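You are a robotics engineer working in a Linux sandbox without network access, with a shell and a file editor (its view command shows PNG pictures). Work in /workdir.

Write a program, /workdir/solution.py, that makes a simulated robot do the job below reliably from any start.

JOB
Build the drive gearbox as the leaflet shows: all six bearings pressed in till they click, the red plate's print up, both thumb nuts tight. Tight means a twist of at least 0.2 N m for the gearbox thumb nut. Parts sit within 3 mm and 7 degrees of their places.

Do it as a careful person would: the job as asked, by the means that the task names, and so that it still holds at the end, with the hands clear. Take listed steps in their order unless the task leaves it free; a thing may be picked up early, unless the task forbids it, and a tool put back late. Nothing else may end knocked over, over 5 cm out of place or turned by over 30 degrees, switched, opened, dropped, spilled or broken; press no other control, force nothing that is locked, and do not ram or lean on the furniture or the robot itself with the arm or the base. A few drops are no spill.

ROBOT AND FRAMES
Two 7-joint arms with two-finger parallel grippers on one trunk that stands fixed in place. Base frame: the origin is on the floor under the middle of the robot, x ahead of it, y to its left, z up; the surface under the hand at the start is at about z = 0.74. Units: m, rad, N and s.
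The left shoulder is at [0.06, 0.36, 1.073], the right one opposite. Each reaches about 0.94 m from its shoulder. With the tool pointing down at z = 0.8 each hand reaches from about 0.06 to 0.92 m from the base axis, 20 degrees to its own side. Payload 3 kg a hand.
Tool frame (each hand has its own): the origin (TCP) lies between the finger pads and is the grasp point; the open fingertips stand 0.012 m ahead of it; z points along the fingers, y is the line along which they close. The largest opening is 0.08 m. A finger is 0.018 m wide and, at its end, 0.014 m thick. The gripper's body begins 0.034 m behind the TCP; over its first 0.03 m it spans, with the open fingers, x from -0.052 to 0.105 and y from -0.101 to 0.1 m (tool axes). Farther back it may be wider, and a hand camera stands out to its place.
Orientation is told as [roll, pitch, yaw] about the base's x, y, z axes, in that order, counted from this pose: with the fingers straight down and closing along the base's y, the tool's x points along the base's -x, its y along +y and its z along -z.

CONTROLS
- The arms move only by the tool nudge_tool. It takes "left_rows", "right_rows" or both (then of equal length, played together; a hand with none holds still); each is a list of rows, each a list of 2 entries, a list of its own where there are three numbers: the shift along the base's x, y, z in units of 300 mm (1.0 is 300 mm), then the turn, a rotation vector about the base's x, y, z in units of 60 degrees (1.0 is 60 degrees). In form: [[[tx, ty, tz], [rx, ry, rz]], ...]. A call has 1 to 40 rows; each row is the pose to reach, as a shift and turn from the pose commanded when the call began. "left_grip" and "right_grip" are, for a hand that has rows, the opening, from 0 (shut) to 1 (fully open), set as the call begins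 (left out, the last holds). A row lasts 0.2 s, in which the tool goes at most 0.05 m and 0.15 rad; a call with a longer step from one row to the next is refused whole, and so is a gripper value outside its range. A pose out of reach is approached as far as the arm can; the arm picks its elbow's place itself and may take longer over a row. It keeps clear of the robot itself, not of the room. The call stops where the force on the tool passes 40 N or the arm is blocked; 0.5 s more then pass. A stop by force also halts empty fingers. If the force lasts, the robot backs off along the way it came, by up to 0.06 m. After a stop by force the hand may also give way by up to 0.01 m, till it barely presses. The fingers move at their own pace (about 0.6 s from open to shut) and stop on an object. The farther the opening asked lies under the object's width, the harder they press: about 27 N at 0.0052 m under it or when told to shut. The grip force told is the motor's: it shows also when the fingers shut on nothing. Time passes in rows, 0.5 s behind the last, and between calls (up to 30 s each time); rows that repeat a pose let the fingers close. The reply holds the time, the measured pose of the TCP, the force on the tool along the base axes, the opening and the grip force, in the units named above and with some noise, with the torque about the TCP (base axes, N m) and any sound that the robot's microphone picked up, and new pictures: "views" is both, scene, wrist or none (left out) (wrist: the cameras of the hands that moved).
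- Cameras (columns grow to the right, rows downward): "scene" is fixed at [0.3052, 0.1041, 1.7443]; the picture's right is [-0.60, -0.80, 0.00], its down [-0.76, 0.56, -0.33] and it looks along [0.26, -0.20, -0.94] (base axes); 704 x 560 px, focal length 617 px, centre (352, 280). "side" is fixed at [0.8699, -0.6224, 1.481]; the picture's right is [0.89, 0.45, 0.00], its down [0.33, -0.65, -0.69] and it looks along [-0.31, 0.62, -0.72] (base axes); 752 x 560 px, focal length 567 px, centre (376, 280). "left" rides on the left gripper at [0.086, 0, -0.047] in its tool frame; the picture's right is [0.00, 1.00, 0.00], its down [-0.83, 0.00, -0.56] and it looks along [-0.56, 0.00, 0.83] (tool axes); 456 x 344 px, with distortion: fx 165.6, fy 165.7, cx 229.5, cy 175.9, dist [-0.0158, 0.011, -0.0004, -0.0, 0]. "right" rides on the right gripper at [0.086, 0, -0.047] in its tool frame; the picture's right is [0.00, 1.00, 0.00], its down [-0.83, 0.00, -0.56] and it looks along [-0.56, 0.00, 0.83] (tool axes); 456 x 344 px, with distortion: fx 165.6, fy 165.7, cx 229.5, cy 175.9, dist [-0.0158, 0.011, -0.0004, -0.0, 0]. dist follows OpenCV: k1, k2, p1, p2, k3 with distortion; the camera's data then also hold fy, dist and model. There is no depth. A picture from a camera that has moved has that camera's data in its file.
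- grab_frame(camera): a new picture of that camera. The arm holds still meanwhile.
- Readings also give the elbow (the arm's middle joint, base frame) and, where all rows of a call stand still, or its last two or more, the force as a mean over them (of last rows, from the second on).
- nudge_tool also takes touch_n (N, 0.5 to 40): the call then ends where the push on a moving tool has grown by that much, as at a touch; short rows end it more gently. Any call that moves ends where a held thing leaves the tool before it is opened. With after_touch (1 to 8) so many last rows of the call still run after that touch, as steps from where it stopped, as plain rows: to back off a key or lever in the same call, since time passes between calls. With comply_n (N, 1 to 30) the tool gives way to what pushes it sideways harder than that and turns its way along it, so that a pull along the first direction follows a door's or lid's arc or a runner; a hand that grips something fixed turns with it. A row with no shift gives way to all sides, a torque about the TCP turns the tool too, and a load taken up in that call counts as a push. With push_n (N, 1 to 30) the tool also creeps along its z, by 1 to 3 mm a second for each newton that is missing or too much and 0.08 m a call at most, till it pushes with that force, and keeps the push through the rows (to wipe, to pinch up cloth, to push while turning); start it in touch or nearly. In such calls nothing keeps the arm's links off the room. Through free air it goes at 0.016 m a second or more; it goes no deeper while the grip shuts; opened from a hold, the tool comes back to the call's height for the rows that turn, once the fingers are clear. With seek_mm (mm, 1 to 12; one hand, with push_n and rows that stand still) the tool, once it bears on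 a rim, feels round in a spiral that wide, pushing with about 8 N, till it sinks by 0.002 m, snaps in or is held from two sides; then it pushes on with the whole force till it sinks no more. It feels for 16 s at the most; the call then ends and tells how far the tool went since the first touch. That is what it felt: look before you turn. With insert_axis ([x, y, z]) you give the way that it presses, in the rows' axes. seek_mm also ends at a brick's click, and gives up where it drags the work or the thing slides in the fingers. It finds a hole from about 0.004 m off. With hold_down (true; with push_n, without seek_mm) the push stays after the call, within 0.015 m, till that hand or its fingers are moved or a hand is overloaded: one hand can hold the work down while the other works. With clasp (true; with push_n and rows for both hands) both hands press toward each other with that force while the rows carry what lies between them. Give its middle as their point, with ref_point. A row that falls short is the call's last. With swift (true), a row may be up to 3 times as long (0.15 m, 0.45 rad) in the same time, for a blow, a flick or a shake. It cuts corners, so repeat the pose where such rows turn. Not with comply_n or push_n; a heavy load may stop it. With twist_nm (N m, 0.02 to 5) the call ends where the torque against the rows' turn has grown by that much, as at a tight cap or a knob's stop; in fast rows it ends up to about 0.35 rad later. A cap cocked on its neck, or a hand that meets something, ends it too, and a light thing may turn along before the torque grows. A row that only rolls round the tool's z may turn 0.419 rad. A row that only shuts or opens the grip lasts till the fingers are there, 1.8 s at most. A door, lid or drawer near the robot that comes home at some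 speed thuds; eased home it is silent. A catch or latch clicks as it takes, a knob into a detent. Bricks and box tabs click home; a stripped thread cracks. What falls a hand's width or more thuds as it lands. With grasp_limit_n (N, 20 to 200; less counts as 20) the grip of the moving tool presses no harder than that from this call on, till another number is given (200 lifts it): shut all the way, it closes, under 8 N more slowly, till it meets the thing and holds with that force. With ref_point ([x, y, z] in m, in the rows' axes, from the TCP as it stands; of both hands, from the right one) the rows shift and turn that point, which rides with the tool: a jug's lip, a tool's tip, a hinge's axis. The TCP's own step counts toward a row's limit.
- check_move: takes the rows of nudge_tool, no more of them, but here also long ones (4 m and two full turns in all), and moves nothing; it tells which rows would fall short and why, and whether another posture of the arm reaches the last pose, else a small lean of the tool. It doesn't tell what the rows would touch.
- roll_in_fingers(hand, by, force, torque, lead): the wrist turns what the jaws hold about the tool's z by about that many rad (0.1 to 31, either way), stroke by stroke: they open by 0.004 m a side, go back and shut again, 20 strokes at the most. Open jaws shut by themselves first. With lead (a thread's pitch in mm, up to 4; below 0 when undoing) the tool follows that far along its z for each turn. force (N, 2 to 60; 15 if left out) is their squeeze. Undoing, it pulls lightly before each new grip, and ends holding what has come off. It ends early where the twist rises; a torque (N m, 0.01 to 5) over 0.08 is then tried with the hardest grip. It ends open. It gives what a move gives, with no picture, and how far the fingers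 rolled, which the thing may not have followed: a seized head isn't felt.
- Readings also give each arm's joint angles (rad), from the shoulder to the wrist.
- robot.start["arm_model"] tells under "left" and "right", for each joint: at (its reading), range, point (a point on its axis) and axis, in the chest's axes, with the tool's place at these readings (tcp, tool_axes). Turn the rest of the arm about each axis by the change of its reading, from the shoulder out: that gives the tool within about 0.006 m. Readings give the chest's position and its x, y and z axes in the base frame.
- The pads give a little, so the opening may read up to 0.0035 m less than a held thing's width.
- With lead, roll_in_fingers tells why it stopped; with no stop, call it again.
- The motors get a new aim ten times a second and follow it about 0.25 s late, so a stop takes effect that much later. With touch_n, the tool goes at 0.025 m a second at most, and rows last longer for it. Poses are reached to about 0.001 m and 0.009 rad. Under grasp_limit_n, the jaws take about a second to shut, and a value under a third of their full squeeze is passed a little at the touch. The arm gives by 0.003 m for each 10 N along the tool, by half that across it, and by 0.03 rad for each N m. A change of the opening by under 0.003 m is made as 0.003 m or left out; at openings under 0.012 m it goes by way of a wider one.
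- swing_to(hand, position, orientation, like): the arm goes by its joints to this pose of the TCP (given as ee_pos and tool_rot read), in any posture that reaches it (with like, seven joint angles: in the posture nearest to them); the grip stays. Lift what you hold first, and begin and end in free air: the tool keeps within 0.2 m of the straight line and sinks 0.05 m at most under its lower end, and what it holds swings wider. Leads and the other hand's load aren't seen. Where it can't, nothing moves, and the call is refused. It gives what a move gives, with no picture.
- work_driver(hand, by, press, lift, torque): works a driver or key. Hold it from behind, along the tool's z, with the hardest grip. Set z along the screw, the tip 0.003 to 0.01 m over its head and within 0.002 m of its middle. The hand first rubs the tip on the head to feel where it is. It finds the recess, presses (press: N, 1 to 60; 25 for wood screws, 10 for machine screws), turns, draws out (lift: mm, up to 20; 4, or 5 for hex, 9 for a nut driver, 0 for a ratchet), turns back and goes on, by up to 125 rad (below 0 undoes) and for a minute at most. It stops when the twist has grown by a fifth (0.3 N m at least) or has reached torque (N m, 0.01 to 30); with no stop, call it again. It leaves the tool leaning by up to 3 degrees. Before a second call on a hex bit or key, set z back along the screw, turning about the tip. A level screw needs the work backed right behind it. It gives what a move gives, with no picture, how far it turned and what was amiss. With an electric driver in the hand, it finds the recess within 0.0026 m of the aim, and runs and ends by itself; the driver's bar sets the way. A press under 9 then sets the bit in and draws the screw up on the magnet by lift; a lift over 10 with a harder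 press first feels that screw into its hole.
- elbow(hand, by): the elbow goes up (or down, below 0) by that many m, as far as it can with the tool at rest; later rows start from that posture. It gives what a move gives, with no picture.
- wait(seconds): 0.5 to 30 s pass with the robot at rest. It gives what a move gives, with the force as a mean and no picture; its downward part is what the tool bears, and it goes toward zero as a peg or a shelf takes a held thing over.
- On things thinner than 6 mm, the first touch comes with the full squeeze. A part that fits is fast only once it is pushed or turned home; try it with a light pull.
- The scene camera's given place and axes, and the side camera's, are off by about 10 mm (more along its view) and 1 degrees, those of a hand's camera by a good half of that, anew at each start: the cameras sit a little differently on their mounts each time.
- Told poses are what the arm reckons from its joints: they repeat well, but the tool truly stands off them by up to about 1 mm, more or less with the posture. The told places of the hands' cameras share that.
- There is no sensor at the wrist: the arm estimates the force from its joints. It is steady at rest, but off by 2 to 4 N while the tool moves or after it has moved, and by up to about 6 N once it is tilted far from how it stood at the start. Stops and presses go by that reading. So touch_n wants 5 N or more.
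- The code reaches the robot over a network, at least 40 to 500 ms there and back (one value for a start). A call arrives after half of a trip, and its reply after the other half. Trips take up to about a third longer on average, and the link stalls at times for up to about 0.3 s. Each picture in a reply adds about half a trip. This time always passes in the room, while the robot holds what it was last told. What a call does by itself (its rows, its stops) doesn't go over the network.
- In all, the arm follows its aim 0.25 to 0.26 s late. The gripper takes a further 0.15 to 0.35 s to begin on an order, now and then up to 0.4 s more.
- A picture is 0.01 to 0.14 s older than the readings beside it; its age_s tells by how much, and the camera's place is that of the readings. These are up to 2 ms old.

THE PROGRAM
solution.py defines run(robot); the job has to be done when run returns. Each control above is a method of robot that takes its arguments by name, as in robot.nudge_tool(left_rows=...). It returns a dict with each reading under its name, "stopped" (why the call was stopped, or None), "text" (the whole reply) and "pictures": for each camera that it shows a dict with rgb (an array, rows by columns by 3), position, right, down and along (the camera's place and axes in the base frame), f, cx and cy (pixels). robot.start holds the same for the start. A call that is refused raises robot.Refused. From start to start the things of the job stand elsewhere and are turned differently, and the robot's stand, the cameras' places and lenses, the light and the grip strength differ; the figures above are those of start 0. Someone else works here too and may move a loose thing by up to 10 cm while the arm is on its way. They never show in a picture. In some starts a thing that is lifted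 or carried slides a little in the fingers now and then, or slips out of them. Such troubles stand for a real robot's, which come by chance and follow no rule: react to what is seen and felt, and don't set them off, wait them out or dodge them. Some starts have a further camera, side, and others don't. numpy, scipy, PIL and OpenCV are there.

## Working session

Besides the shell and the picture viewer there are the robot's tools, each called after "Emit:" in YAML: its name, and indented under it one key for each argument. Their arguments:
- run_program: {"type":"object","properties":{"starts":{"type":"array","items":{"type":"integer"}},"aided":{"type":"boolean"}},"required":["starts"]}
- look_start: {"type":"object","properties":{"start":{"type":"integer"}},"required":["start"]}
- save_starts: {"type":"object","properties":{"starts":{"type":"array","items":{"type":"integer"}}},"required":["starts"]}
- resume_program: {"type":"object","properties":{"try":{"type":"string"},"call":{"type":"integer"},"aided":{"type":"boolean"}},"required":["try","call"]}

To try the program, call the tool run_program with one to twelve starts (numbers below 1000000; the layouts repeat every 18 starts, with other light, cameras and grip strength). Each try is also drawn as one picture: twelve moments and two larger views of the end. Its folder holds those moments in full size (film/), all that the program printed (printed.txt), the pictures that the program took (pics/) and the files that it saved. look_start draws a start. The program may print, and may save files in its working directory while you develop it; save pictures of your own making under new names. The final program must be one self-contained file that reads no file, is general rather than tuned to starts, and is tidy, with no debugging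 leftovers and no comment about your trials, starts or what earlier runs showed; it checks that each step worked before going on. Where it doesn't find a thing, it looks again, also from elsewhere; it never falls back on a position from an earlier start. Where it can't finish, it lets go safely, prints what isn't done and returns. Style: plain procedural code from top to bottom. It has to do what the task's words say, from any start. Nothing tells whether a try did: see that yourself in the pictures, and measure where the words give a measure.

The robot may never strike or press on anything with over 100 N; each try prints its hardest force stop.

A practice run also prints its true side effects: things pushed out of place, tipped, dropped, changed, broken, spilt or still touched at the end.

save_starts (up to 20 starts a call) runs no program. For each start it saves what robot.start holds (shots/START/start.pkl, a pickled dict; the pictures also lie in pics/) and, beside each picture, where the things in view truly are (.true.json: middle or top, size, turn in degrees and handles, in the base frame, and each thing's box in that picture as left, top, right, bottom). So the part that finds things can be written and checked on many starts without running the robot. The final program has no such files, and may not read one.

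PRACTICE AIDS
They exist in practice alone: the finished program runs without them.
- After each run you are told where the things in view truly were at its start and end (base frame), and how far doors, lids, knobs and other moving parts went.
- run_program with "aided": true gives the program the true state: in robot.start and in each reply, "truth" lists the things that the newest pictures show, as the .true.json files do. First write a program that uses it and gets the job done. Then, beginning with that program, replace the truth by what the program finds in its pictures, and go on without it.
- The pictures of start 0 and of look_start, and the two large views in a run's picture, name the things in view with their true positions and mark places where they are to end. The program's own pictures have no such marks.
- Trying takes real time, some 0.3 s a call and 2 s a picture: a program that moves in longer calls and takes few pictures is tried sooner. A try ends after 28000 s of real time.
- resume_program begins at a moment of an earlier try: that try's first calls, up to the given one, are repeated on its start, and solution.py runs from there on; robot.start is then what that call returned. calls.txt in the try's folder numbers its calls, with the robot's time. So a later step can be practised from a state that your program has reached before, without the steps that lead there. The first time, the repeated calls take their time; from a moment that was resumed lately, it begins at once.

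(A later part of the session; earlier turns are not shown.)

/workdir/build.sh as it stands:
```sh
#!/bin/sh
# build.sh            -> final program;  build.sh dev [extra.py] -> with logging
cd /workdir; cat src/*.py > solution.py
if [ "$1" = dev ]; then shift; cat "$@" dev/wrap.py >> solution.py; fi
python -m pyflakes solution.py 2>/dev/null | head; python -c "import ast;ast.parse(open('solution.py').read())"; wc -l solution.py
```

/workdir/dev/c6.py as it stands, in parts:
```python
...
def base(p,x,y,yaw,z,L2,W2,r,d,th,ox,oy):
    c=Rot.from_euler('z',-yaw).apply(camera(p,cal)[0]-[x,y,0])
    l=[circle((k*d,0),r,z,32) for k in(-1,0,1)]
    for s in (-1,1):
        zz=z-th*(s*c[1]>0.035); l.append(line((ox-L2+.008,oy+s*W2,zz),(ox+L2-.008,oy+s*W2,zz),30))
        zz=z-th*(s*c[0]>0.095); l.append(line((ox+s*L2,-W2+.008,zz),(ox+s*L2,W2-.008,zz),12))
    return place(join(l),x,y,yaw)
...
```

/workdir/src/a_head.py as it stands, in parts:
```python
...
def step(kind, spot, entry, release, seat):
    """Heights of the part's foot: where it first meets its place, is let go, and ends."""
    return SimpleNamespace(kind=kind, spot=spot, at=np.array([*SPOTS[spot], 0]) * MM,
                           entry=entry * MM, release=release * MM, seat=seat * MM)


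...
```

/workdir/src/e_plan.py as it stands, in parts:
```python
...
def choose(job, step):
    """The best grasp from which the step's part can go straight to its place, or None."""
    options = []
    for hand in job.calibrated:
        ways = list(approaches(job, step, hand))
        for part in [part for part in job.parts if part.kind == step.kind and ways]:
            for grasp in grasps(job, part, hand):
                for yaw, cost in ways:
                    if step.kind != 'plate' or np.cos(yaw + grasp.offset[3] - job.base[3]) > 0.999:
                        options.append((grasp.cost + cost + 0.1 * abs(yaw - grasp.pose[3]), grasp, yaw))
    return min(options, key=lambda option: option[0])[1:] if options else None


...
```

```bash
cd /workdir && cat src/f_handle.py src/g_run.py
```

```text
# ---------------------------------------------------------------- handling the parts

SEARCH = [(0, 0)] + [(radius * MM * np.cos(angle), radius * MM * np.sin(angle))
                     for radius, first in ((1.0, 0), (1.8, 30)) for angle in np.radians(first + np.array([0, 180, 60, 240, 120, 300]))]


def look_at(job, grasp):
    """Measures a loose part from above, with the hand ready to take it."""
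    part, hand = grasp.part, grasp.hand
    kit = KIT[part.kind]
    travel(job, hand, at_height(grasp.pose, max(0.83, part.pose[2] + kit.height + 0.047)), kit.width + 10 * MM)
    move(job, hand)
    view = hand_view(job, hand)
    if part.kind == 'plate':
        pose, score = find_slab(view, 'plate', part.pose, 0.02, wanted=view.free)
        pose, contrast = align(view, kit.shape, pose, [6 * MM, 6 * MM, 8 * MM, 0.01], wanted=view.free)
        pose[3] = part.pose[3] + wrapped(pose[3] - part.pose[3])
        score = min(score, 5 * contrast)
    else:
        pose, score = find_part(view, part.kind, part.pose, 0.012, view.free)
    if score < (0.33 if 'shaft' in part.kind else 0.55):
        job.mistakes.append((part.kind, part.pose))
        raise Setback(f'no {part.kind} where it was seen')
    change = pose - part.pose
    part.pose, part.score = pose, 1.0
    return np.hypot(*change[:2]) < 6 * MM and abs(change[3]) < 0.1


def take(job, grasp):
    """Grips the part, which has just been looked at."""
    part, hand = grasp.part, grasp.hand
    kit = KIT[part.kind]
    pose = tool_for(grasp.offset, part.pose, grasp.pose[4])
    over = part.pose[2] + kit.height + TIPS + 8 * MM
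    move(job, hand, (at_height(pose, job.aim[hand][2] - 5 * MM), CARRY), (at_height(pose, over), CARRY / 2))
    settle(job, hand, at_height(pose, pose[2] + 3 * MM), NEAR / 2)
    settle(job, hand, pose, SLOW)
    width = set_fingers(job, hand, 0)
    if abs(width - kit.width) > 3 * MM:
        set_fingers(job, hand, kit.width + 10 * MM)
        raise Setback(f'the {part.kind} is not between the fingers')
    here = where(job, hand)
    offset = np.r_[(part.pose[:3] - here[:3]) @ about_z(here[3]), part.pose[3] - here[3]]
    offset[1] = grasp.offset[1]
    job.parts = [other for other in job.parts if other is not part]
    job.held = SimpleNamespace(kind=part.kind, offset=offset, points=tops(kit.shape), pitch=pose[4], width=width)


def check_grip(job):
    if abs(job.read[job.busy + '_grip_width'] - job.held.width) > 3.5 * MM:
        raise Setback(f'the {job.held.kind} slipped')


def let_go(job):
    """Opens the fingers a little, and rises clear."""
    hand, kit = job.busy, KIT[job.held.kind]
    here = where(job, hand)
    move(job, hand, (at_height(job.aim[hand], here[2]), NEAR), opening=kit.width + 9 * MM, rest=3)
    job.held = None
    move(job, hand, (at_height(job.aim[hand], here[2] + max(kit.height + TIPS - kit.hold, 0) + 6 * MM), NEAR))


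def put_down(job, place):
    """Lays the held part down on the table."""
    hand, kind = job.busy, job.held.kind
    pose = tool_for(job.held.offset, place, job.held.pitch)
    travel(job, hand, at_height(pose, pose[2] + 0.02))
    check_grip(job)
    move(job, hand, (at_height(pose, pose[2] + 7 * MM), NEAR))
    feel_down(job, hand, pose[2] - MM)
    place = at_height(held_pose(job, where(job, hand)), TABLE)
    let_go(job)
    job.parts.append(SimpleNamespace(kind=kind, pose=place, score=1.0))


def fetch(job, step):
    """Brings a part that can't go straight to its place to where it can."""
    grasp, place = choose_fetch(job, step)
    if look_at(job, grasp):
        take(job, grasp)
        put_down(job, place)


def aim_at(job, step):
    """Looks at the gearbox past the held part, and returns the part's pose over its place."""
    hand, held = job.busy, job.held
    move(job, hand)
    check_grip(job)
    view, here = hand_view(job, hand), where(job, hand)
    if not fit_base(job, view):
        job.base_known = False
        raise Setback('the base is not where it was')
    pose = held_pose(job, here)
    if step.kind == 'plate':
        seen, _ = align(view, KIT['plate'].shape, pose, [3 * MM, 3 * MM, 4 * MM, 0.02], wanted=view.free)
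        held.offset = np.r_[(seen[:3] - here[:3]) @ about_z(here[3]), seen[3] - here[3]]
    target = spot_of(job, step, step.entry)
    shaft = next((done for done in job.done if done.spot == step.spot and 'shaft' in done.kind), None)
    if shaft:
        foot = np.r_[placed(shaft.at + [0, 0, shaft.seat], job.base), 0]
        tip, contrast = align(view, KIT[shaft.kind].shape[2:], foot, [1.5 * MM, 1.5 * MM, 0, 0], wanted=view.free)
        if contrast > 0.1 and np.hypot(*(tip - foot)[:2]) < 2 * MM:
            target[:2] = tip[:2]
    return target


def enter(job, step, target, yaw):
    """Gets the held part's foot past the rim or the tip at the entry of its place."""
    hand, offset = job.busy, job.held.offset
    target = np.r_[target[:3], target[3] if step.kind == 'plate' else yaw + offset[3]]
    pose = tool_for(offset, target, 0)
    depth = min(5.5 * MM, step.entry - step.release + 1.5 * MM)
    start = pose[2] + 4 * MM
    move(job, hand, (at_height(pose, pose[2] + 10 * MM), CARRY / 2))
    for shift in SEARCH:
        settle(job, hand, at_height(pose, start) + np.r_[about_z(pose[3])[:2, :2] @ shift, 0, 0, 0, 0], NEAR / 2)
        z = feel_down(job, hand, pose[2] - depth)
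        check_grip(job)
        if z < pose[2] - depth + (2.2 * MM if depth > 4 * MM else 5.5 * MM):
            return True
        start = z + 2 * MM
        move(job, hand, (at_height(job.aim[hand], start), NEAR / 2))
    return False


def slide_home(job, step):
    """Lowers the entered part to where it is let go, turning it where a hexagon holds it up."""
    hand = job.busy
    lift = TABLE - job.held.offset[2]
    bottom = step.release - (1.5 * MM if step.release == step.seat else 0)
    inward = np.sign(np.mean(yaws_at(hand, job.aim[hand])) - job.aim[hand][3])
    for _ in range(5):
        foot = feel_down(job, hand, lift + bottom) - lift
        check_grip(job)
        if foot < step.release + 2.5 * MM:
            return True
        sweep = np.radians(66 if is_hexagonal(step.kind) and foot > SHOULDER - 4 * MM else 6)
        pressed = at_height(job.aim[hand], lift + foot - 2.5 * MM)
        move(job, hand, (pressed, SLOW), (pressed + [0, 0, 0, inward * sweep, 0, 0], SLOW), turn_rate=0.3)
        move(job, hand, (pressed, SLOW))
    return foot < min(step.entry, SHOULDER if is_hexagonal(step.kind) else 1) - 4 * MM


def press_bearing(job, step):
    """Presses the bearing that lies in its hole till it clicks."""
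    hand = job.busy
    top = TABLE + step.seat + KIT['bearing'].height + TIPS
    pose = tool(spot_of(job, step, top - TABLE), job.aim[hand][3])
    move(job, hand, (at_height(pose, max(job.aim[hand][2], top + 12 * MM)), NEAR))
    set_fingers(job, hand, 0 if step.seat < 0.02 else 14 * MM)
    settle(job, hand, at_height(pose, top + 9 * MM))
    z = feel_down(job, hand, top - 2 * MM)
    for depth in (8, 10, 11.5, 13):
        if 'snap' in job.heard or job.read[hand + '_contact_force'][2] > 32:
            break
        move(job, hand, (at_height(job.aim[hand], where(job, hand)[2] - depth * MM), SLOW), rest=2, touch_n=40)
    move(job, hand, (at_height(job.aim[hand], z + 5 * MM), NEAR / 2))
    return 'snap' in job.heard


def height_error(job, step, view):
    """How far over its seat the picture shows the step's part, or None if it shows none."""
    others = shifted(built_solids(job), -step.at - [0, 0, step.seat])
    seat = np.r_[placed(step.at + [0, 0, step.seat], job.base), job.base[3]]
    pose, contrast = align(view, KIT[step.kind].shape, seat + [0, 0, 3 * MM, 0], [0, 0, 8 * MM, 0], others, view.free)
    return pose[2] - seat[2] if contrast > 0.03 else None


def install(job, step):
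    """Does one step of the leaflet; returns whether the part is in its place."""
    choice = choose(job, step)
    if not choice:
        fetch(job, step)
        return False
    grasp, yaw = choice
    hand, kit = grasp.hand, KIT[step.kind]
    if not look_at(job, grasp):
        return False
    take(job, grasp)
    job.heard = ''
    hover = spot_of(job, step, max(step.entry + 0.032, 0.075))
    hover[3] = yaw + job.held.offset[3]
    hover = tool_for(job.held.offset, hover, 0)
    for _ in range(2):
        travel(job, hand, hover)
        if enter(job, step, aim_at(job, step), yaw):
            break
    else:
        raise Setback(f'the {step.kind} does not go on at {step.spot}')
    if not slide_home(job, step):
        raise Setback(f'the {step.kind} does not slide home at {step.spot}')
    if step.kind == 'nut':
        return tighten(job, step)
    let_go(job)
    if step.kind == 'bearing' and not press_bearing(job, step):
        print('no click')
    move(job, hand, (at_height(job.aim[hand], hover[2]), CARRY / 2), (hover, CARRY / 2), rest=1)
    job.done.append(step)
    view = hand_view(job, hand)
    fit_base(job, view)
    job.done.pop()
    error = height_error(job, step, view)
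    return True


def tighten(job, step):
    let_go(job)
    return True


# ---------------------------------------------------------------- the job

def recover(job):
    """After a setback: makes the hand safe, and looks at everything anew."""
    hand = job.busy
    if job.held and abs(job.read[hand + '_grip_width'] - job.held.width) > 3.5 * MM:
        job.held = None
    if job.held:
        here = job.aim[hand]
        move(job, hand, (at_height(here, max(here[2], TABLE + 0.08 - job.held.offset[2])), NEAR / 2))
        part = SimpleNamespace(kind=job.held.kind, pose=held_pose(job, here))
        grasp = SimpleNamespace(part=part, hand=hand, pose=here, offset=job.held.offset)
        put_down(job, free_place(job, grasp, [hand]))
    survey(job)


def advance(job):
    """Does the next thing that is due."""
    step = LEAFLET[len(job.done)]
    doubtful = [part for part in job.parts if part.score < 0.75]
    if not job.errors['scene'].any():
        get_bearings(job)
    elif not job.base_known:
        find_base(job)
    elif doubtful:
        ways = [grasp for hand in job.calibrated for grasp in grasps(job, doubtful[0], hand)]
        doubtful[0].score = 0.75
        if ways:
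            look_at(job, min(ways, key=lambda grasp: grasp.cost))
    elif install(job, step):
        job.done.append(step)


def run(robot):
    job = SimpleNamespace(robot=robot, read=dict(robot.start), heard='', busy=None, held=None, base=None,
                          base_known=False, parts=[], mistakes=[], done=[], calibrated=set(), landmarks=[],
                          errors={'scene': np.zeros(6)}, aim={hand: np.zeros(6) for hand in SIDES})
    for hand in SIDES:
        job.aim[hand] = where(job, hand)
    for hand in SIDES:
        job.busy = hand
        park(job)
    survey(job)
    setbacks, upset = 0, False
    while len(job.done) < len(LEAFLET) and setbacks < 8:
        try:
            if upset:
                recover(job)
            upset = False
            advance(job)
        except Setback as setback:
            print(f'Step {len(job.done) + 1}: {setback}.')
            setbacks, upset = setbacks + 1, True
    park(job)
    for step in LEAFLET[len(job.done):]:
        print(f'Not done: {step.kind} at {step.spot}.')
```

```bash
cd /workdir && python - <<'E'
import re
p='src/e_plan.py'; s=open(p).read()
s=s.replace("""                    if step.kind != 'plate' or np.cos(yaw + grasp.offset[3] - job.base[3]) > 0.999:""","""                    if grasp.cost < 7 and (step.kind != 'plate' or np.cos(yaw + grasp.offset[3] - job.base[3]) > 0.999):""")
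open(p,'w').write(s)
E
./build.sh dev; ls runs | tail -5; cat dev/mont.py
```

```text
1231 solution.py
012_start3
013_start19
013_start22
013_start30
013_start9
import sys,pickle,cv2,numpy as np,glob
def mont(ims,cols,scale=1):
    ims=[cv2.resize(i,None,fx=scale,fy=scale,interpolation=cv2.INTER_CUBIC) if scale!=1 else i for i in ims]
    h=max(i.shape[0] for i in ims); w=max(i.shape[1] for i in ims)
    ims=[cv2.copyMakeBorder(i,0,h-i.shape[0],0,w-i.shape[1],0) for i in ims]
    while len(ims)%cols: ims.append(np.zeros_like(ims[0]))
    return np.vstack([np.hstack(ims[i:i+cols]) for i in range(0,len(ims),cols)])
def load(run):
    return pickle.load(open(glob.glob(f'/workdir/runs/{run}*/**/log.pkl',recursive=True)[0],'rb'))
```

Emit:
run_program:
  starts: [0,4,9,5]
  aided: true

```text
start 0: the program ran to its end; ended at 5053 s after 3148 calls; force stops 0; side effects: none; picture: runs/015_start0/film.png
truly, at the start (base frame, m): gearbox base middle [0.534, -0.107, 0.771], turned 175.0 degrees; front plate middle [0.76, -0.086, 0.757], turned -90.0 degrees; short gear shaft middle [0.616, -0.03, 0.764], turned 147.0 degrees; short gear shaft middle [0.555, 0.093, 0.764], turned -4.0 degrees; long gear shaft middle [0.671, 0.146, 0.78], turned -103.0 degrees; small black gear middle [0.627, -0.364, 0.746], turned -166.0 degrees; large black gear middle [0.491, -0.346, 0.746], turned -131.0 degrees; small bronze gear middle [0.611, 0.062, 0.746], turned 18.0 degrees; large bronze gear middle [0.456, -0.231, 0.746], turned 8.0 degrees; white spacer middle [0.715, -0.355, 0.747], turned 74.0 degrees; white spacer middle [0.567, -0.322, 0.747], turned -93.0 degrees; blue standoff middle [0.574, 0.003, 0.755], turned -43.0 degrees; blue standoff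 middle [0.572, -0.237, 0.755], turned -131.0 degrees; gearbox bearing middle [0.764, 0.218, 0.745], turned 150.0 degrees; gearbox bearing middle [0.692, 0.031, 0.745], turned -173.0 degrees; gearbox bearing middle [0.651, -0.288, 0.745], turned 123.0 degrees
truly, at the end (base frame, m): gearbox base middle [0.534, -0.107, 0.771], turned 176.0 degrees; front plate middle [0.569, 0.017, 0.743], turned -9.0 degrees; short gear shaft middle [0.537, -0.108, 0.771], turned 148.0 degrees; short gear shaft middle [0.577, -0.111, 0.771], turned 114.0 degrees; long gear shaft middle [0.496, -0.105, 0.78], turned 136.0 degrees; small black gear middle [0.578, -0.111, 0.764], turned 174.0 degrees; large black gear middle [0.537, -0.108, 0.764], turned -152.0 degrees; small bronze gear middle [0.537, -0.108, 0.777], turned 28.0 degrees; large bronze gear middle [0.495, -0.105, 0.777], turned 136.0 degrees; white spacer middle [0.577, -0.111, 0.777], turned -66.0 degrees; white spacer middle [0.496, -0.105, 0.764], turned 75.0 degrees; blue standoff middle [0.453, -0.115, 0.769], turned 97.0 degrees; blue standoff middle [0.613, -0.1, 0.769], turned 88.0 degrees; gearbox bearing middle [0.537, -0.108, 0.753], turned 137.0 degrees; gearbox bearing middle [0.496, -0.104, 0.753], turned 177.0 degrees; gearbox bearing middle [0.651, -0.288, 0.745], turned 123.0 degrees
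150 Step 2: the bearing is not between the fingers.
4936 Step 15: stopped in row 2 (right hand): the held thing left the tool; the commanded pose is now the measured one.
4954 Step 15: no hand can bring the plate to its place.
4972 Step 15: no hand can bring the plate to its place.
4991 Step 15: no hand can bring the plate to its place.
5010 Step 15: no hand can bring the plate to its place.
5028 Step 15: no hand can bring the plate to its place.
5047 Step 15: no hand can bring the plate to its place.
5053 Not done: plate at MID.
5053 Not done: bearing at IN.
5053 Not done: bearing at MID.
5053 Not done: bearing at OUT.
5053 Not done: nut at IN stud.
5053 Not done: nut at OUT stud.

start 4: the program ran to its end; ended at 641 s after 393 calls; force stops 0; side effects: none; picture: runs/015_start4/film.png
truly, at the start (base frame, m): gearbox base middle [0.45, 0.088, 0.771], turned -9.0 degrees; front plate middle [0.751, 0.09, 0.757], turned -99.0 degrees; short gear shaft middle [0.585, 0.112, 0.764], turned -115.0 degrees; short gear shaft middle [0.629, 0.191, 0.764], turned -133.0 degrees; long gear shaft middle [0.65, 0.246, 0.78], turned -92.0 degrees; small black gear middle [0.462, 0.207, 0.746], turned -173.0 degrees; large black gear middle [0.576, -0.137, 0.746], turned 6.0 degrees; small bronze gear middle [0.587, -0.223, 0.746], turned -160.0 degrees; large bronze gear middle [0.702, -0.162, 0.746], turned 96.0 degrees; white spacer middle [0.727, -0.097, 0.747], turned -130.0 degrees; white spacer middle [0.672, -0.077, 0.747], turned 109.0 degrees; blue standoff middle [0.547, 0.345, 0.755], turned -118.0 degrees; blue standoff middle [0.667, 0.31, 0.755], turned 169.0 degrees; gearbox bearing middle [0.384, 0.246, 0.745], turned 179.0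 degrees; gearbox bearing middle [0.62, -0.054, 0.745], turned 96.0 degrees; gearbox bearing middle [0.521, -0.044, 0.745], turned -59.0 degrees
truly, at the end (base frame, m): gearbox base middle [0.445, 0.082, 0.771], turned -4.0 degrees; front plate middle [0.751, 0.09, 0.757], turned -99.0 degrees; short gear shaft middle [0.402, 0.085, 0.77], turned 79.0 degrees; short gear shaft middle [0.442, 0.082, 0.771], turned -166.0 degrees; long gear shaft middle [0.504, 0.144, 0.752], turned -35.0 degrees; small black gear middle [0.402, 0.085, 0.763], turned 79.0 degrees; large black gear middle [0.442, 0.082, 0.764], turned 13.0 degrees; small bronze gear middle [0.442, 0.082, 0.776], turned -166.0 degrees; large bronze gear middle [0.702, -0.162, 0.746], turned 96.0 degrees; white spacer middle [0.402, 0.085, 0.776], turned 23.0 degrees; white spacer middle [0.488, 0.079, 0.747], turned -109.0 degrees; blue standoff middle [0.547, 0.345, 0.755], turned -118.0 degrees; blue standoff middle [0.667, 0.31, 0.755], turned 169.0 degrees; gearbox bearing middle [0.494, 0.115, 0.764], turned -26.0 degrees; gearbox bearing middle [0.443, 0.082, 0.753], turned 103.0 degrees; gearbox bearing middle [0.403, 0.085, 0.752], turned 126.0 degrees
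604 Step 12: no large bronze gear where it was seen.
610 Step 12: no hand can bring the large bronze gear to its place.
610 Step 12: no hand can bring the large bronze gear to its place.
610 Step 12: no hand can bring the large bronze gear to its place.
610 Step 12: no hand can bring the large bronze gear to its place.
610 Step 12: no hand can bring the large bronze gear to its place.
610 Step 12: no hand can bring the large bronze gear to its place.
610 Step 12: no hand can bring the large bronze gear to its place.
610 Not done: large bronze gear at OUT.
610 Not done: standoff at IN stud.
610 Not done: standoff at OUT stud.
610 Not done: plate at MID.
610 Not done: bearing at IN.
610 Not done: bearing at MID.
610 Not done: bearing at OUT.
610 Not done: nut at IN stud.
610 Not done: nut at OUT stud.

start 9: the program ran to its end; ended at 277 s after 154 calls; force stops 0; side effects: none; picture: runs/015_start9/film.png
truly, at the start (base frame, m): gearbox base middle [0.483, -0.242, 0.771], turned -3.0 degrees; front plate middle [0.764, -0.013, 0.757], turned -81.0 degrees; short gear shaft middle [0.57, 0.059, 0.764], turned -121.0 degrees; short gear shaft middle [0.628, 0.091, 0.764], turned -13.0 degrees; long gear shaft middle [0.65, 0.232, 0.78], turned -86.0 degrees; small black gear middle [0.54, 0.015, 0.746], turned -3.0 degrees; large black gear middle [0.389, -0.092, 0.746], turned -85.0 degrees; small bronze gear middle [0.446, 0.064, 0.746], turned -143.0 degrees; large bronze gear middle [0.709, -0.238, 0.746], turned 168.0 degrees; white spacer middle [0.528, -0.07, 0.747], turned -42.0 degrees; white spacer middle [0.614, -0.249, 0.747], turned 8.0 degrees; blue standoff middle [0.745, 0.145, 0.755], turned -92.0 degrees; blue standoff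 middle [0.597, -0.176, 0.755], turned -98.0 degrees; gearbox bearing middle [0.561, 0.156, 0.745], turned -103.0 degrees; gearbox bearing middle [0.614, 0.011, 0.745], turned -82.0 degrees; gearbox bearing middle [0.593, -0.071, 0.745], turned -164.0 degrees
truly, at the end (base frame, m): gearbox base middle [0.483, -0.242, 0.771], turned -3.0 degrees; front plate middle [0.764, -0.013, 0.757], turned -81.0 degrees; short gear shaft middle [0.57, 0.059, 0.764], turned -121.0 degrees; short gear shaft middle [0.628, 0.091, 0.764], turned -13.0 degrees; long gear shaft middle [0.65, 0.232, 0.78], turned -86.0 degrees; small black gear middle [0.54, 0.015, 0.746], turned -3.0 degrees; large black gear middle [0.389, -0.092, 0.746], turned -85.0 degrees; small bronze gear middle [0.446, 0.064, 0.746], turned -143.0 degrees; large bronze gear middle [0.709, -0.238, 0.746], turned 168.0 degrees; white spacer middle [0.528, -0.07, 0.747], turned -42.0 degrees; white spacer middle [0.614, -0.249, 0.747], turned 8.0 degrees; blue standoff middle [0.745, 0.145, 0.755], turned -92.0 degrees; blue standoff middle [0.597, -0.176, 0.755], turned -98.0 degrees; gearbox bearing middle [0.561, 0.156, 0.745], turned -103.0 degrees; gearbox bearing middle [0.614, 0.011, 0.745], turned -82.0 degrees; gearbox bearing middle [0.593, -0.071, 0.745], turned -164.0 degrees
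51 Step 1: the views of the right hand's camera disagree.
81 Step 1: the views of the right hand's camera disagree.
112 Step 1: the views of the right hand's camera disagree.
145 Step 1: the views of the right hand's camera disagree.
177 Step 1: the views of the right hand's camera disagree.
208 Step 1: the views of the right hand's camera disagree.
240 Step 1: the views of the right hand's camera disagree.
271 Step 1: the views of the right hand's camera disagree.
277 Not done: bearing at IN.
277 Not done: bearing at MID.
277 Not done: bearing at OUT.
277 Not done: short shaft at IN.
277 Not done: short shaft at MID.
277 Not done: long shaft at OUT.
277 Not done: small black gear at IN.
277 Not done: large black gear at MID.
277 Not done: spacer at OUT.
277 Not done: spacer at IN.
277 Not done: small bronze gear at MID.
277 Not done: large bronze gear at OUT.
277 Not done: standoff at IN stud.
277 Not done: standoff at OUT stud.
277 Not done: plate at MID.
277 Not done: bearing at IN.
277 Not done: bearing at MID.
277 Not done: bearing at OUT.
277 Not done: nut at IN stud.
277 Not done: nut at OUT stud.

start 5: the program ran to its end; ended at 444 s after 268 calls; force stops 0; side effects: none; picture: runs/015_start5/film.png
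truly, at the start (base frame, m): gearbox base middle [0.59, 0.065, 0.771], turned -90.0 degrees; front plate middle [0.747, 0.046, 0.757], turned -102.0 degrees; short gear shaft middle [0.635, 0.352, 0.764], turned -127.0 degrees; short gear shaft middle [0.434, 0.277, 0.764], turned -112.0 degrees; long gear shaft middle [0.744, 0.304, 0.78], turned -86.0 degrees; small black gear middle [0.796, -0.134, 0.746], turned 1.0 degrees; large black gear middle [0.382, -0.098, 0.746], turned -75.0 degrees; small bronze gear middle [0.762, -0.2, 0.746], turned 82.0 degrees; large bronze gear middle [0.635, -0.111, 0.746], turned 114.0 degrees; white spacer middle [0.525, -0.045, 0.747], turned 81.0 degrees; white spacer middle [0.49, -0.235, 0.747], turned -82.0 degrees; blue standoff middle [0.53, 0.121, 0.755], turned -131.0 degrees; blue standoff middle [0.526, 0.196, 0.755], turned -129.0 degrees; gearbox bearing middle [0.85, 0.346, 0.745], turned 6.0 degrees; gearbox bearing middle [0.468, -0.108, 0.745], turned -22.0 degrees; gearbox bearing middle [0.599, 0.238, 0.745], turned 32.0 degrees
truly, at the end (base frame, m): gearbox base middle [0.59, 0.065, 0.771], turned -90.0 degrees; front plate middle [0.747, 0.046, 0.757], turned -102.0 degrees; short gear shaft middle [0.59, 0.067, 0.77], turned -138.0 degrees; short gear shaft middle [0.59, 0.108, 0.77], turned -60.0 degrees; long gear shaft middle [0.59, 0.027, 0.779], turned -94.0 degrees; small black gear middle [0.591, 0.108, 0.763], turned 120.0 degrees; large black gear middle [0.382, -0.098, 0.746], turned -75.0 degrees; small bronze gear middle [0.762, -0.2, 0.746], turned 82.0 degrees; large bronze gear middle [0.635, -0.111, 0.746], turned 114.0 degrees; white spacer middle [0.525, -0.045, 0.747],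 turned 81.0 degrees; white spacer middle [0.49, -0.235, 0.747], turned -82.0 degrees; blue standoff middle [0.53, 0.121, 0.755], turned -131.0 degrees; blue standoff middle [0.526, 0.196, 0.755], turned -129.0 degrees; gearbox bearing middle [0.85, 0.346, 0.745], turned 6.0 degrees; gearbox bearing middle [0.59, 0.067, 0.752], turned -16.0 degrees; gearbox bearing middle [0.59, 0.027, 0.752], turned 14.0 degrees
386 Step 8: no large black gear where it was seen.
391 Step 8: no hand can bring the large black gear to its place.
391 Step 8: no hand can bring the large black gear to its place.
417 Step 8: no hand can bring the large black gear to its place.
422 Step 8: no hand can bring the large black gear to its place.
422 Step 8: no hand can bring the large black gear to its place.
422 Step 8: no hand can bring the large black gear to its place.
422 Step 8: no hand can bring the large black gear to its place.
422 Not done: large black gear at MID.
422 Not done: spacer at OUT.
422 Not done: spacer at IN.
422 Not done: small bronze gear at MID.
422 Not done: large bronze gear at OUT.
422 Not done: standoff at IN stud.
422 Not done: standoff at OUT stud.
422 Not done: plate at MID.
422 Not done: bearing at IN.
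422 Not done: bearing at MID.
422 Not done: bearing at OUT.
422 Not done: nut at IN stud.
422 Not done: nut at OUT stud.
```

```bash
cd /workdir; ls runs | tail -6; cut -c1-210 runs/015_start4/out.txt | sed -n 1,175p
```

```text
013_start30
013_start9
015_start0
015_start4
015_start5
015_start9
   0.0  . l 0  [299.5 530.4 999.7] [ 0. -2.  0.] F [ 0.8 -1.3  0. ] T-0.13 w80.0 q [-0.3 -0.3 -0.4] 
   0.0  . r 0  [ 299.8 -529.8 1000.4] [ 0. -4. -4.] F [ 0.4 -0.4 -0.9] T0.02 w80.0 q [-0.3 -0.3 -0.4] 
   4.2  > survey
   4.2    # picture 0 scene call 3
   4.2    > read_scene
   4.2      = align (0.4673 0.06964 0.74 2.985) (0.007 0.007 0 0.06) -> ([ 470.    71.   740.  2984.5] 0.2177)
   4.2      = align (0.4627 0.07036 0.74 -0.1571) (0.007 0.007 0 0.06) -> ([ 464.7   72.2  740.  -157.1] 0.3364)
   4.2      = find_slab base (0.55 -0.04 0.74) 0.33 () -> ([ 464.7   72.2  740.  -157.1] 0.9777)
   4.2      = align (0.7695 0.06684 0.754 1.414) (0.007 0.007 0 0.06) -> ([ 769.2   69.2  754.  1411.9] 0.2355)
   4.2      = align (0.7705 0.07316 0.754 -1.728) (0.007 0.007 0 0.06) -> ([  770.2    74.7   754.  -1729.6] 0.3777)
   4.2      = find_slab plate (0.62 -0.04 0.754) 0.3 -> ([  770.2    74.7   754.  -1729.6] 0.9289)
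   4.2    base [ 464.7   72.2  740.  -157.1] | plate 770 75 0.93; spacer 745 -116 1.00; bearing 637 -72 1.00; nut 584 150 1.00; bearing 539 -61 1.00; spacer 689 -96 1.00; bearing 403 230 1.00; bearing 733 -294 
   4.2  > get_bearings
   4.2    > calibrate left
   4.2      . l 8  [403.5 228.7 920.3] [  4.   4. 236.] F [ 0.4 -0.2  0.2] T-0.11 w60.0 q [0.3 0.1 0.5] 
  16.5      # picture 1 left call 5
  16.5      = align (0.3839 0.2497 0.74 0) (0.0015 0.0015 0 0) -> ([382.6 248.6 740.    0. ] 0.08516)
  16.5      = find_part bearing [402.9 229.7 740. ] 0.03 -> ([382.6 248.6 740.    0. ] 0.9695)
  16.5      . l 4  [419.1 265.  830.3] [  3.   2. 436.] F [ 0.1 -0.3  0.3] T-0.06 w60.0 q [ 0.3 -0.1  0.7] 
  18.5      # picture 2 left call 7
  18.5      = align (0.3826 0.2476 0.74 0) (0.0015 0.0015 0 0) -> ([380.8 246.4 740.    0. ] 0.1233)
  18.5      = find_part bearing [382.6 248.6 740. ] 0.012 -> ([380.8 246.4 740.    0. ] 0.8332)
  18.5      . l 7  [410.2 306.5 830.2] [  -3.    3. -363.] F [ 0.  -1.4 -0.1] T-0.09 w60.0 q [ 0.2 -0.  -0.2] 
  21.1      # picture 3 left call 9
  21.1      = align (0.3851 0.2332 0.74 0) (0.0015 0.0015 0 0) -> ([383.3 233.1 740.    0. ] 0.08586)
  21.1      = find_part bearing [385.1 241.2 740. ] 0.012 -> ([383.3 233.1 740.    0. ] 0.9614)
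  21.1      . l 4  [355.2 176.7 830.9] [  -2.    3. -363.] F [-0.3 -1.5 -1.1] T-0.30 w60.0 q [0.4 0.  0.2] 
  23.1      # picture 4 left call 11
  23.1      = align (0.3823 0.2476 0.74 0) (0.0015 0.0015 0 0) -> ([382.2 247.8 740.    0. ] 0.1757)
  23.1      = find_part bearing [380.3 242.6 740. ] 0.012 -> ([382.2 247.8 740.    0. ] 0.9854)
  23.1      . l 3  [384.5 243.9 830.4] [  -3.    3. -363.] F [-0.7 -1.2 -0.7] T-0.22 w60.0 q [ 0.3  0.  -0. ] 
  24.8      # picture 5 left call 13
  24.8      = align (0.3846 0.245 0.74 0) (0.0015 0.0015 0 0) -> ([384.9 245.3 740.    0. ] 0.2455)
  24.8      = find_part bearing [384.6 245.  740. ] 0.012 -> ([384.9 245.3 740.    0. ] 0.9985)
  24.8      . l 12  [385.5 244.3 830.1] [    2.     2. -1761.] F [ 0.5 -2.3 -0.3] T-0.12 w60.0 q [ 0.3 -0.  -1.4] 
  28.4      # picture 6 left call 15
  28.4      = align (0.3839 0.246 0.74 0) (0.0015 0.0015 0 0) -> ([383.2 246.1 740.    0. ] 0.2228)
  28.4      = find_part bearing [384.9 245.  740. ] 0.012 -> ([383.2 246.1 740.    0. ] 0.9996)
  28.4      . l 10  [384.8 245.9 829.9] [    4.     2. -2962.] F [ 0.4 -1.8  0.4] T-0.24 w60.0 q [ 0.3  0.  -2.6] 
  31.8      # picture 7 left call 17
  31.8      = align (0.3835 0.247 0.74 0) (0.0015 0.0015 0 0) -> ([383.7 246.7 740.    0. ] 0.1927)
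  31.8      = find_part bearing [384.5 246.  740. ] 0.012 -> ([383.7 246.7 740.    0. ] 0.9805)
  31.8    errors {'scene': array([0., 0., 0., 0., 0., 0.]), 'left': array([-3. , -0.7, 18.9, 17.1, 11.2, -5.1])}
  31.8    > calibrate right
  31.8      . l 5  [384.8 246.  980.1] [    4.     4. -2962.] F [ 0.4 -1.3 -0.6] T-0.05 w60.0 q [ 0.3  0.2 -2.8] 
  34.1      . l 0  [ 299.8  530.4 1000.1] [-2. -5. -3.] F [ 0.3 -1.1 -0.5] T-0.03 w60.0 q [-0.2 -0.2 -0.5] 
  38.1      . r 9  [ 473.7 -230.9  919.6] [   3.    5. -291.] F [-1.1 -1.2 -0.6] T-0.17 w60.0 q [0.2 0.  0.6] 
  40.9      # picture 8 right call 21
  40.9      = align (0.4577 -0.2173 0.74 0) (0.0015 0.0015 0 0) -> ([ 456.5 -217.   740.     0. ] 0.1185)
  40.9      = find_part bearing [ 473.7 -231.3  740. ] 0.03 -> ([ 456.5 -217.   740.     0. ] 0.9909)
  40.9      . r 3  [ 491.9 -236.6  829.9] [   2.    7. -494.] F [-1.6 -0.6 -0.1] T-0.02 w60.0 q [ 0.2 -0.1  0.8] 
  42.6      # picture 9 right call 23
  42.6      = align (0.4575 -0.218 0.74 0) (0.0015 0.0015 0 0) -> ([ 455.5 -217.6  740.     0. ] 0.06399)
  42.6      = find_part bearing [ 456.5 -217.   740. ] 0.012 -> ([ 455.5 -217.6  740.     0. ] 0.9746)
  42.6      . r 7  [ 432.6 -147.7  829.8] [ -3.   3. 305.] F [-1.4 -1.7 -0.1] T-0.13 w60.0 q [ 0.4 -0.2  0.4] 
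  45.1      # picture 10 right call 25
  45.1      = align (0.4612 -0.2219 0.74 0) (0.0015 0.0015 0 0) -> ([ 460.5 -223.1  740.     0. ] 0.0848)
  45.1      = find_part bearing [ 453.2 -214.9  740. ] 0.012 -> ([ 460.5 -223.1  740.     0. ] 0.9807)
  45.1      . r 4  [ 477.7 -281.9  829.3] [ -2.   3. 304.] F [-1.4  0.1  0.2] T-0.14 w60.0 q [ 0.3 -0.1 -0. ] 
  47.3      # picture 11 right call 27
  47.3      = align (0.458 -0.2147 0.74 0) (0.0015 0.0015 0 0) -> ([ 458.  -214.5  740.     0. ] 0.1726)
  47.3      = find_part bearing [ 457.  -214.7  740. ] 0.012 -> ([ 458.  -214.5  740.     0. ] 0.9891)
  47.3      . r 3  [ 456.7 -214.   829.6] [ -4.   3. 304.] F [-0.8 -1.5  1. ] T-0.10 w60.0 q [ 0.3 -0.2  0.2] 
  49.1      # picture 12 right call 29
  49.1      = align (0.4568 -0.2139 0.74 0) (0.0015 0.0015 0 0) -> ([ 456.8 -213.2  740.     0. ] 0.1803)
  49.1      = find_part bearing [ 456.8 -213.9  740. ] 0.012 -> ([ 456.8 -213.2  740.     0. ] 0.997)
  49.1      . r 12  [ 456.7 -213.7  829.6] [  -2.    7. 1707.] F [-1.5  0.5 -0.2] T0.00 w60.0 q [ 0.5 -0.3 -1.1] 
  52.7      # picture 13 right call 31
  52.7      = align (0.4562 -0.2157 0.74 0) (0.0015 0.0015 0 0) -> ([ 455.5 -215.1  740.     0. ] 0.2045)
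  52.7      = find_part bearing [ 456.2 -213.7  740. ] 0.012 -> ([ 455.5 -215.1  740.     0. ] 0.9986)
  52.7      . r 10  [ 456.9 -214.6  829.3] [  -2.    5. 2904.] F [-0.5 -1.2  0.4] T-0.15 w60.0 q [ 0.7 -0.4 -2.2] 
  55.9      # picture 14 right call 33
  55.9      = align (0.4573 -0.2145 0.74 0) (0.0015 0.0015 0 0) -> ([ 456.7 -215.4  740.     0. ] 0.2405)
  55.9      = find_part bearing [ 456.3 -214.5  740. ] 0.012 -> ([ 456.7 -215.4  740.     0. ] 0.8656)
  55.9    errors {'scene': array([0., 0., 0., 0., 0., 0.]), 'left': array([-3. , -0.7, 18.9, 17.1, 11.2, -5.1]), 'right': array([ 2.6, -2.8, 10.6,  5.2,  2.9, -8.4])}
  55.9    > find_base
  55.9      . r 13  [468.9  91.9 869.6] [   2.    9. 1356.] F [-0.8 -1.   0.2] T-0.09 w60.0 q [ 0.5 -0.3 -0.3] 
  59.7      # picture 15 right call 35
  59.7      = align (0.452 0.08682 0.74 2.985) (0.007 0.007 0 0.06) -> ([ 451.4   87.7  740.  2985.5] 0.2027)
  59.7      = align (0.4474 0.08754 0.74 -0.1571) (0.007 0.007 0 0.06) -> ([ 446.2   88.5  740.  -148.1] 0.3316)
  59.7      = find_slab base (0.4647 0.07218 0.74) 0.03 () -> ([ 446.2   88.5  740.  -148.1] 0.9041)
  59.7      = align (0.4462 0.08848 0.74 -0.1481) (0.007 0.007 0 0.04667) -> ([ 446.2   88.4  740.  -148.1] 0.3321)
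  59.7      = align [ 446.2   88.4  740.  -148.1] (0.0015 0.0015 0.002 0.01) -> ([ 446.    88.8  738.7 -149.2] 0.3606)
  59.7    > read_scene
  59.7      = align (0.4498 0.08714 0.74 2.985) (0.007 0.007 0 0.06) -> ([ 451.9   87.3  740.  2989.4] 0.2102)
  59.7      = align (0.4452 0.08786 0.74 -0.1571) (0.007 0.007 0 0.06) -> ([ 446.3   88.5  740.  -152. ] 0.3352)
  59.7      = find_slab base (0.55 -0.04 0.74) 0.33 () -> ([ 446.3   88.5  740.  -152. ] 0.9776)
  59.7      = align (0.7495 0.08434 0.754 1.414) (0.007 0.007 0 0.06) -> ([ 749.1   87.   754.  1416.4] 0.2371)
  59.7      = align (0.7505 0.09066 0.754 -1.728) (0.007 0.007 0 0.06) -> ([  750.1    92.4   754.  -1725.3] 0.3809)
  59.7      = find_slab plate (0.62 -0.04 0.754) 0.3 -> ([  750.1    92.4   754.  -1725.3] 0.9292)
  59.7    base [ 446.    88.8  738.7 -149.2] | plate 750 92 0.93; bearing 520 -44 1.00; bearing 618 -54 1.00; spacer 670 -78 1.00; spacer 726 -97 1.00; bearing 630 33 1.00; large bronze gear 700 -163 1.00; nut 
  59.7  errors {'scene': array([-11.4,   4.1,  -2.5,  -3.9, -11.7,  -1.3]), 'left': array([-3. , -0.7, 18.9, 17.1, 11.2, -5.1]), 'right': array([ 2.6, -2.8, 10.6,  5.2,  2.9, -8.4])}
  59.7  > look_at short shaft/right[ 584.6  111.8  775.  1265.7    0.     0. ] c0.0
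  59.7    . r 4  [584.9 111.5 834. ] [   0.    4. 1269.] F [-1.8 -0.4 -0.2] T-0.05 w23.0 q [ 0.4 -0.4 -0.3] 
  71.9    . r 1  [584.8 111.7 834.3] [  -2.    4. 1269.] F [-1.7 -0.6 -0.1] T-0.05 w23.0 q [ 0.4 -0.4 -0.3] 
  72.8    # picture 16 right call 38
  72.8    = align (0.5836 0.1128 0.74 0) (0.0015 0.0015 0 0) -> ([583.8 113.5 740.    0. ] 0.2682)
  72.8    = find_part short shaft [584.6 111.8 740.    0. ] 0.012 -> ([583.8 113.5 740.    0. ] 0.6018)
  72.8  < look_at True
  72.8  > look_at short shaft/right[628.4 190.1 775.  502.4   0.    0. ] c1.5
  72.8    . r 7  [628.4 190.6 834.7] [  2.   9. 505.] F [-1.7 -1.5  0.9] T0.06 w23.0 q [ 0.2 -0.2  0.3] 
  75.4    . r 1  [628.7 190.4 835. ] [  2.   7. 506.] F [-1.6 -1.6  0.5] T0.00 w23.0 q [ 0.2 -0.2  0.3] 
  76.3    # picture 17 right call 41
  76.3    = align (0.6284 0.1911 0.74 0) (0.0015 0.0015 0 0) -> ([628.8 191.4 740.    0. ] 0.2134)
  76.3    = find_part short shaft [628.4 190.1 740.    0. ] 0.012 -> ([628.8 191.4 740.    0. ] 0.6567)
  76.3  < look_at True
  76.3  > look_at long shaft/left[649.6 245.1 787.   74.2   0.    0. ] c1.0
  76.3    . r 4  [628.2 189.7 980.4] [  2.   7. 504.] F [-1.3 -0.8 -0.6] T-0.02 w23.0 q [ 0.2 -0.2  0.3] 
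  78.4    . r 0  [ 300.1 -530.2 1000.6] [ 0.  2. -2.] F [0.1 0.2 0.4] T-0.02 w23.0 q [-0.3 -0.3 -0.4] 
  82.8    . l 11  [649.3 244.7 859.6] [ 0.  8. 73.] F [ 0.9 -0.9 -0.5] T-0.24 w23.0 q [ 0.2 -0.1  0.3] 
  85.8    . l 1  [649.3 244.3 859.4] [-2.  7. 75.] F [ 1.1 -0.8 -0.4] T-0.21 w23.0 q [ 0.2 -0.1  0.3] 
  86.7    # picture 18 left call 46
  86.7    = align (0.6506 0.2461 0.747 0) (0.0015 0.0015 0 0) -> ([651.6 246.1 747.    0. ] 0.1685)
  86.7    = find_part long shaft [649.6 245.1 747.    0. ] 0.012 -> ([651.6 246.1 747.    0. ] 0.7383)
  86.7  < look_at True
  86.7  > install bearing@IN
  86.7    = choose bearing@IN -> (bearing/left[520.  -44.1 757.   79.2   0.    0. ] c0.0 -3.029)
  86.7    > look_at bearing/left[520.  -44.1 757.   79.2   0.    0. ] c0.0
  86.7      . l 8  [520.2 -44.6 829.9] [ 1.  7. 82.] F [-0.7  1.  -0.5] T-0.22 w40.0 q [ 0.2 -0.2  0.9] 
  90.0      . l 1  [520.4 -44.3 829.7] [ 1.  7. 82.] F [-0.6  1.1 -0.6] T-0.21 w40.0 q [ 0.2 -0.2  0.9] 
  91.0      # picture 19 left call 49
  91.0      = align (0.522 -0.0441 0.74 0) (0.0015 0.0015 0 0) -> ([522.1 -43.9 740.    0. ] 0.2284)
  91.0      = find_part bearing [520.  -44.1 740.    0. ] 0.012 -> ([522.1 -43.9 740.    0. ] 0.9828)
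  91.0    < look_at True
  91.0    > take bearing/left[520.  -44.1 757.   79.2   0.    0. ] c0.0
  91.0      . l 5  [522.  -44.7 769.7] [ 1.  7. 82.] F [ 0.6 -0.4  0.7] T-0.02 w40.0 q [ 0.2 -0.2  0.9] 
  93.1      . l 4  [522.5 -44.4 760. ] [ 1.  7. 82.] F [ 0.5 -0.5  0.4] T-0.23 w40.0 q [ 0.2 -0.2  0.9] 
  94.6      . l 1  [522.  -43.7 760.2] [ 1.  7. 82.] F [ 0.4 -1.1  0.2] T-0.25 w40.0 q [ 0.2 -0.2  0.9] 
  95.6      . l 4  [522.5 -44.1 757.2] [ 1.  7. 82.] F [-0.2 -0.9  0.1] T-0.10 w40.0 q [ 0.2 -0.2  0.9] 
  97.1      . l 1  [522.5 -44.2 757.4] [ 1.  7. 82.] F [-0.2 -0.6  0.1] T-0.09 w40.0 q [ 0.2 -0.2  0.9] 
  98.0      . l 1  [522.2 -43.9 757. ] [ 1.  7. 82.] F [-0.1 -0.6  0.3] T-0.06 w40.0 q [ 0.2 -0.2  0.9] 
  99.6      . l 3  [522.2 -43.8 756.9] [ 1.  7. 82.] F [ 0.  -0.7  0.3] T-0.04 w30.2 q [ 0.2 -0.2  0.9] 
 101.4    offset [ -0.1   0.  -16.9 -82. ] 0.0302
 101.4    . l 29  [406.   93.8 832.7] [    4.     2. -3021.] F [ 0.8  0.  -0.4] T-0.17 w30.2 q [ 1.  -0.7 -1.9] 
 108.0    > aim_at bearing@IN
 108.0      . l 1  [406.1  93.8 832.7] [    4.     2. -3021.] F [ 0.5  0.2 -0.6] T-0.18 w30.2 q [ 1.  -0.7 -1.9] 
 108.9      # picture 20 left call 59
 108.9      = align (0.446 0.08882 0.74 -0.1492) (0.007 0.007 0 0.04667) -> ([ 446.6   88.6  740.  -142.9] 0.3052)
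 108.9      = align [ 446.6   88.6  740.  -142.9] (0.0015 0.0015 0.002 0.01) -> ([ 446.4   88.2  738.3 -146.3] 0.3854)
 108.9    < aim_at [ 406.3   94.2  754.  -146.3]
 108.9    > enter bearing@IN [ 406.3   94.2  754.  -146.3] -3.029
 108.9      . l 4  [406.   93.4 780.8] [    0.     7. -3030.] F [-0.4 -1.  -0.4] T-0.25 w30.2 q [ 0.7 -0.9 -1.7] 
 111.0      . l 3  [406.1  93.1 775.2] [    0.     7. -3030.] F [ 0.3 -0.5 -0.4] T-0.22 w30.2 q [ 0.7 -1.  -1.7] 
 112.3      . l 1  [406.5  94.5 775.1] [    0.     7. -3028.] F [ 0.4 -1.  -0.9] T-0.27 w30.2 q [ 0.7 -1.  -1.7] 
 114.0      . l 1  [406.5  94.4 775.1] [    0.     7. -3028.] F [ 0.8 -0.7 -0.9] T-0.24 w30.2 q [ 0.7 -1.  -1.7] 
 114.9      . l 1  [405.8  94.1 775.1] [    0.     7. -3030.] F [ 0.7 -0.8 -1.1] T-0.18 w30.2 q [ 0.7 -1.  -1.7] 
 115.9      . l 5 {'touch_n': 7} [405.8  93.7 769. ] [    0.     9. -3030.] F [-1.1 -0.3  3.2] T-0.21 w30.2 q [ 0.7 -1.  -1.7] 
 117.6    < enter True
 117.6    > slide_home bearing@IN
 117.6      . l 1 {'touch_n': 7} [405.7  93.7 769. ] [    0.     7. -3028.] F [ 0.5 -1.1 -0.3] T-0.23 w30.2 q [ 0.7 -1.  -1.7] 
 118.6    < slide_home True
 118.6    > let_go
 118.6      . l 4  [405.7  93.7 769. ] [    0.     7. -3028.] F [ 0.7 -0.8 -0.8] T-0.19 w39.3 q [ 0.7 -1.  -1.7] 
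 120.3      . l 2  [406.3  94.4 779.2] [    0.     7. -3028.] F [ 1.2 -0.5 -1.7] T0.10 w39.3 q [ 0.7 -0.9 -1.7] 
 121.4    > press_bearing bearing@IN
 121.4      . l 1  [406.6  93.9 781. ] [    0.     7. -3028.] F [ 1.2 -0.7 -1. ] T0.03 w39.3 q [ 0.7 -0.9 -1.7] 
 122.4      . l 3  [406.4  93.8 780.8] [    0.     7. -3028.] F [ 1.2 -1.  -0.9] T0.05 w0.0 q [ 0.7 -0.9 -1.7] 
 124.3      . l 2  [406.4  93.6 777.9] [    0.     7. -3028.] F [ 0.8 -1.1 -0.9] T0.01 w0.0 q [ 0.7 -1.  -1.7] 
 125.5      . l 1  [406.4  93.6 777.9] [    0.     7. -3028.] F [ 0.8 -1.2 -0.9] T0.00 w0.0 q [ 0.7 -1.  -1.7] 
 126.4      . l 1  [405.8  94.6 777.8] [    0.     7. -3028.] F [ 0.8 -0.8 -1.2] T0.00 w0.0 q [ 0.7 -1.  -1.7] 
 127.3      . l 1  [406.6  93.6 777.7] [    0.     7. -3028.] F [ 0.9 -0.9 -1.1] T-0.04 w0.0 q [ 0.7 -1.  -1.7] 
 128.2      . l 8 {'touch_n': 7} [407.2  93.9 770.3] [    0.     7. -3028.] F [ 0.7 -0.1 -0.1] T-0.01 w0.0 q [ 0.7 -1.  -1.7] ['stopped in row 8 (left hand): the force on the tool changed by as much as was aske
 130.4      . l 8 {'touch_n': 40} [407.  94. 769.] [    0.     5. -3030.] F [-2.7  4.1 21.7] T0.02 w0.0 q [ 0.7 -1.  -1.7] ['heard: snap']
 132.8      . l 4  [406.4  94.  774.9] [    0.     7. -3028.] F [ 0.  -0.8 -0.7] T-0.18 w0.0 q [ 0.7 -1.  -1.7] 
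 134.3    < press_bearing True
 134.3    . l 6  [405.9  95.1 831.7] [    3.     2. -3030.] F [-0.5  0.4  0.4] T-0.23 w0.0 q [ 1.  -0.7 -1.9] 
 136.2    # picture 21 left call 79
 136.2    = align (0.4464 0.08825 0.74 -0.1463) (0.007 0.007 0 0.04667) -> ([ 447.1   88.3  740.  -143.8] 0.3015)
 136.2    = align [ 447.1   88.3  740.  -143.8] (0.0015 0.0015 0.002 0.01) -> ([ 446.6   88.1  738.7 -145.3] 0.3437)
 136.2    = align [ 406.5   94.   749.2 -145.3] (0 0 0.008 0) -> ([ 406.5   94.   746.5 -145.3] 0.2826)
 136.2    = height_error bearing@IN -> 0.0002727
 136.2  < install True
 136.2  TRUTH [('gearbox bearing', [0.407, 0.094, 0.752], [0.748, 0.757], 121.0, 0)]
 136.2  > install bearing@MID
 136.2    = choose bearing@MID -> (bearing/left[  618.4   -54.1   757.  -3038.1     0.      0. ] c0.0 -3.549)
```

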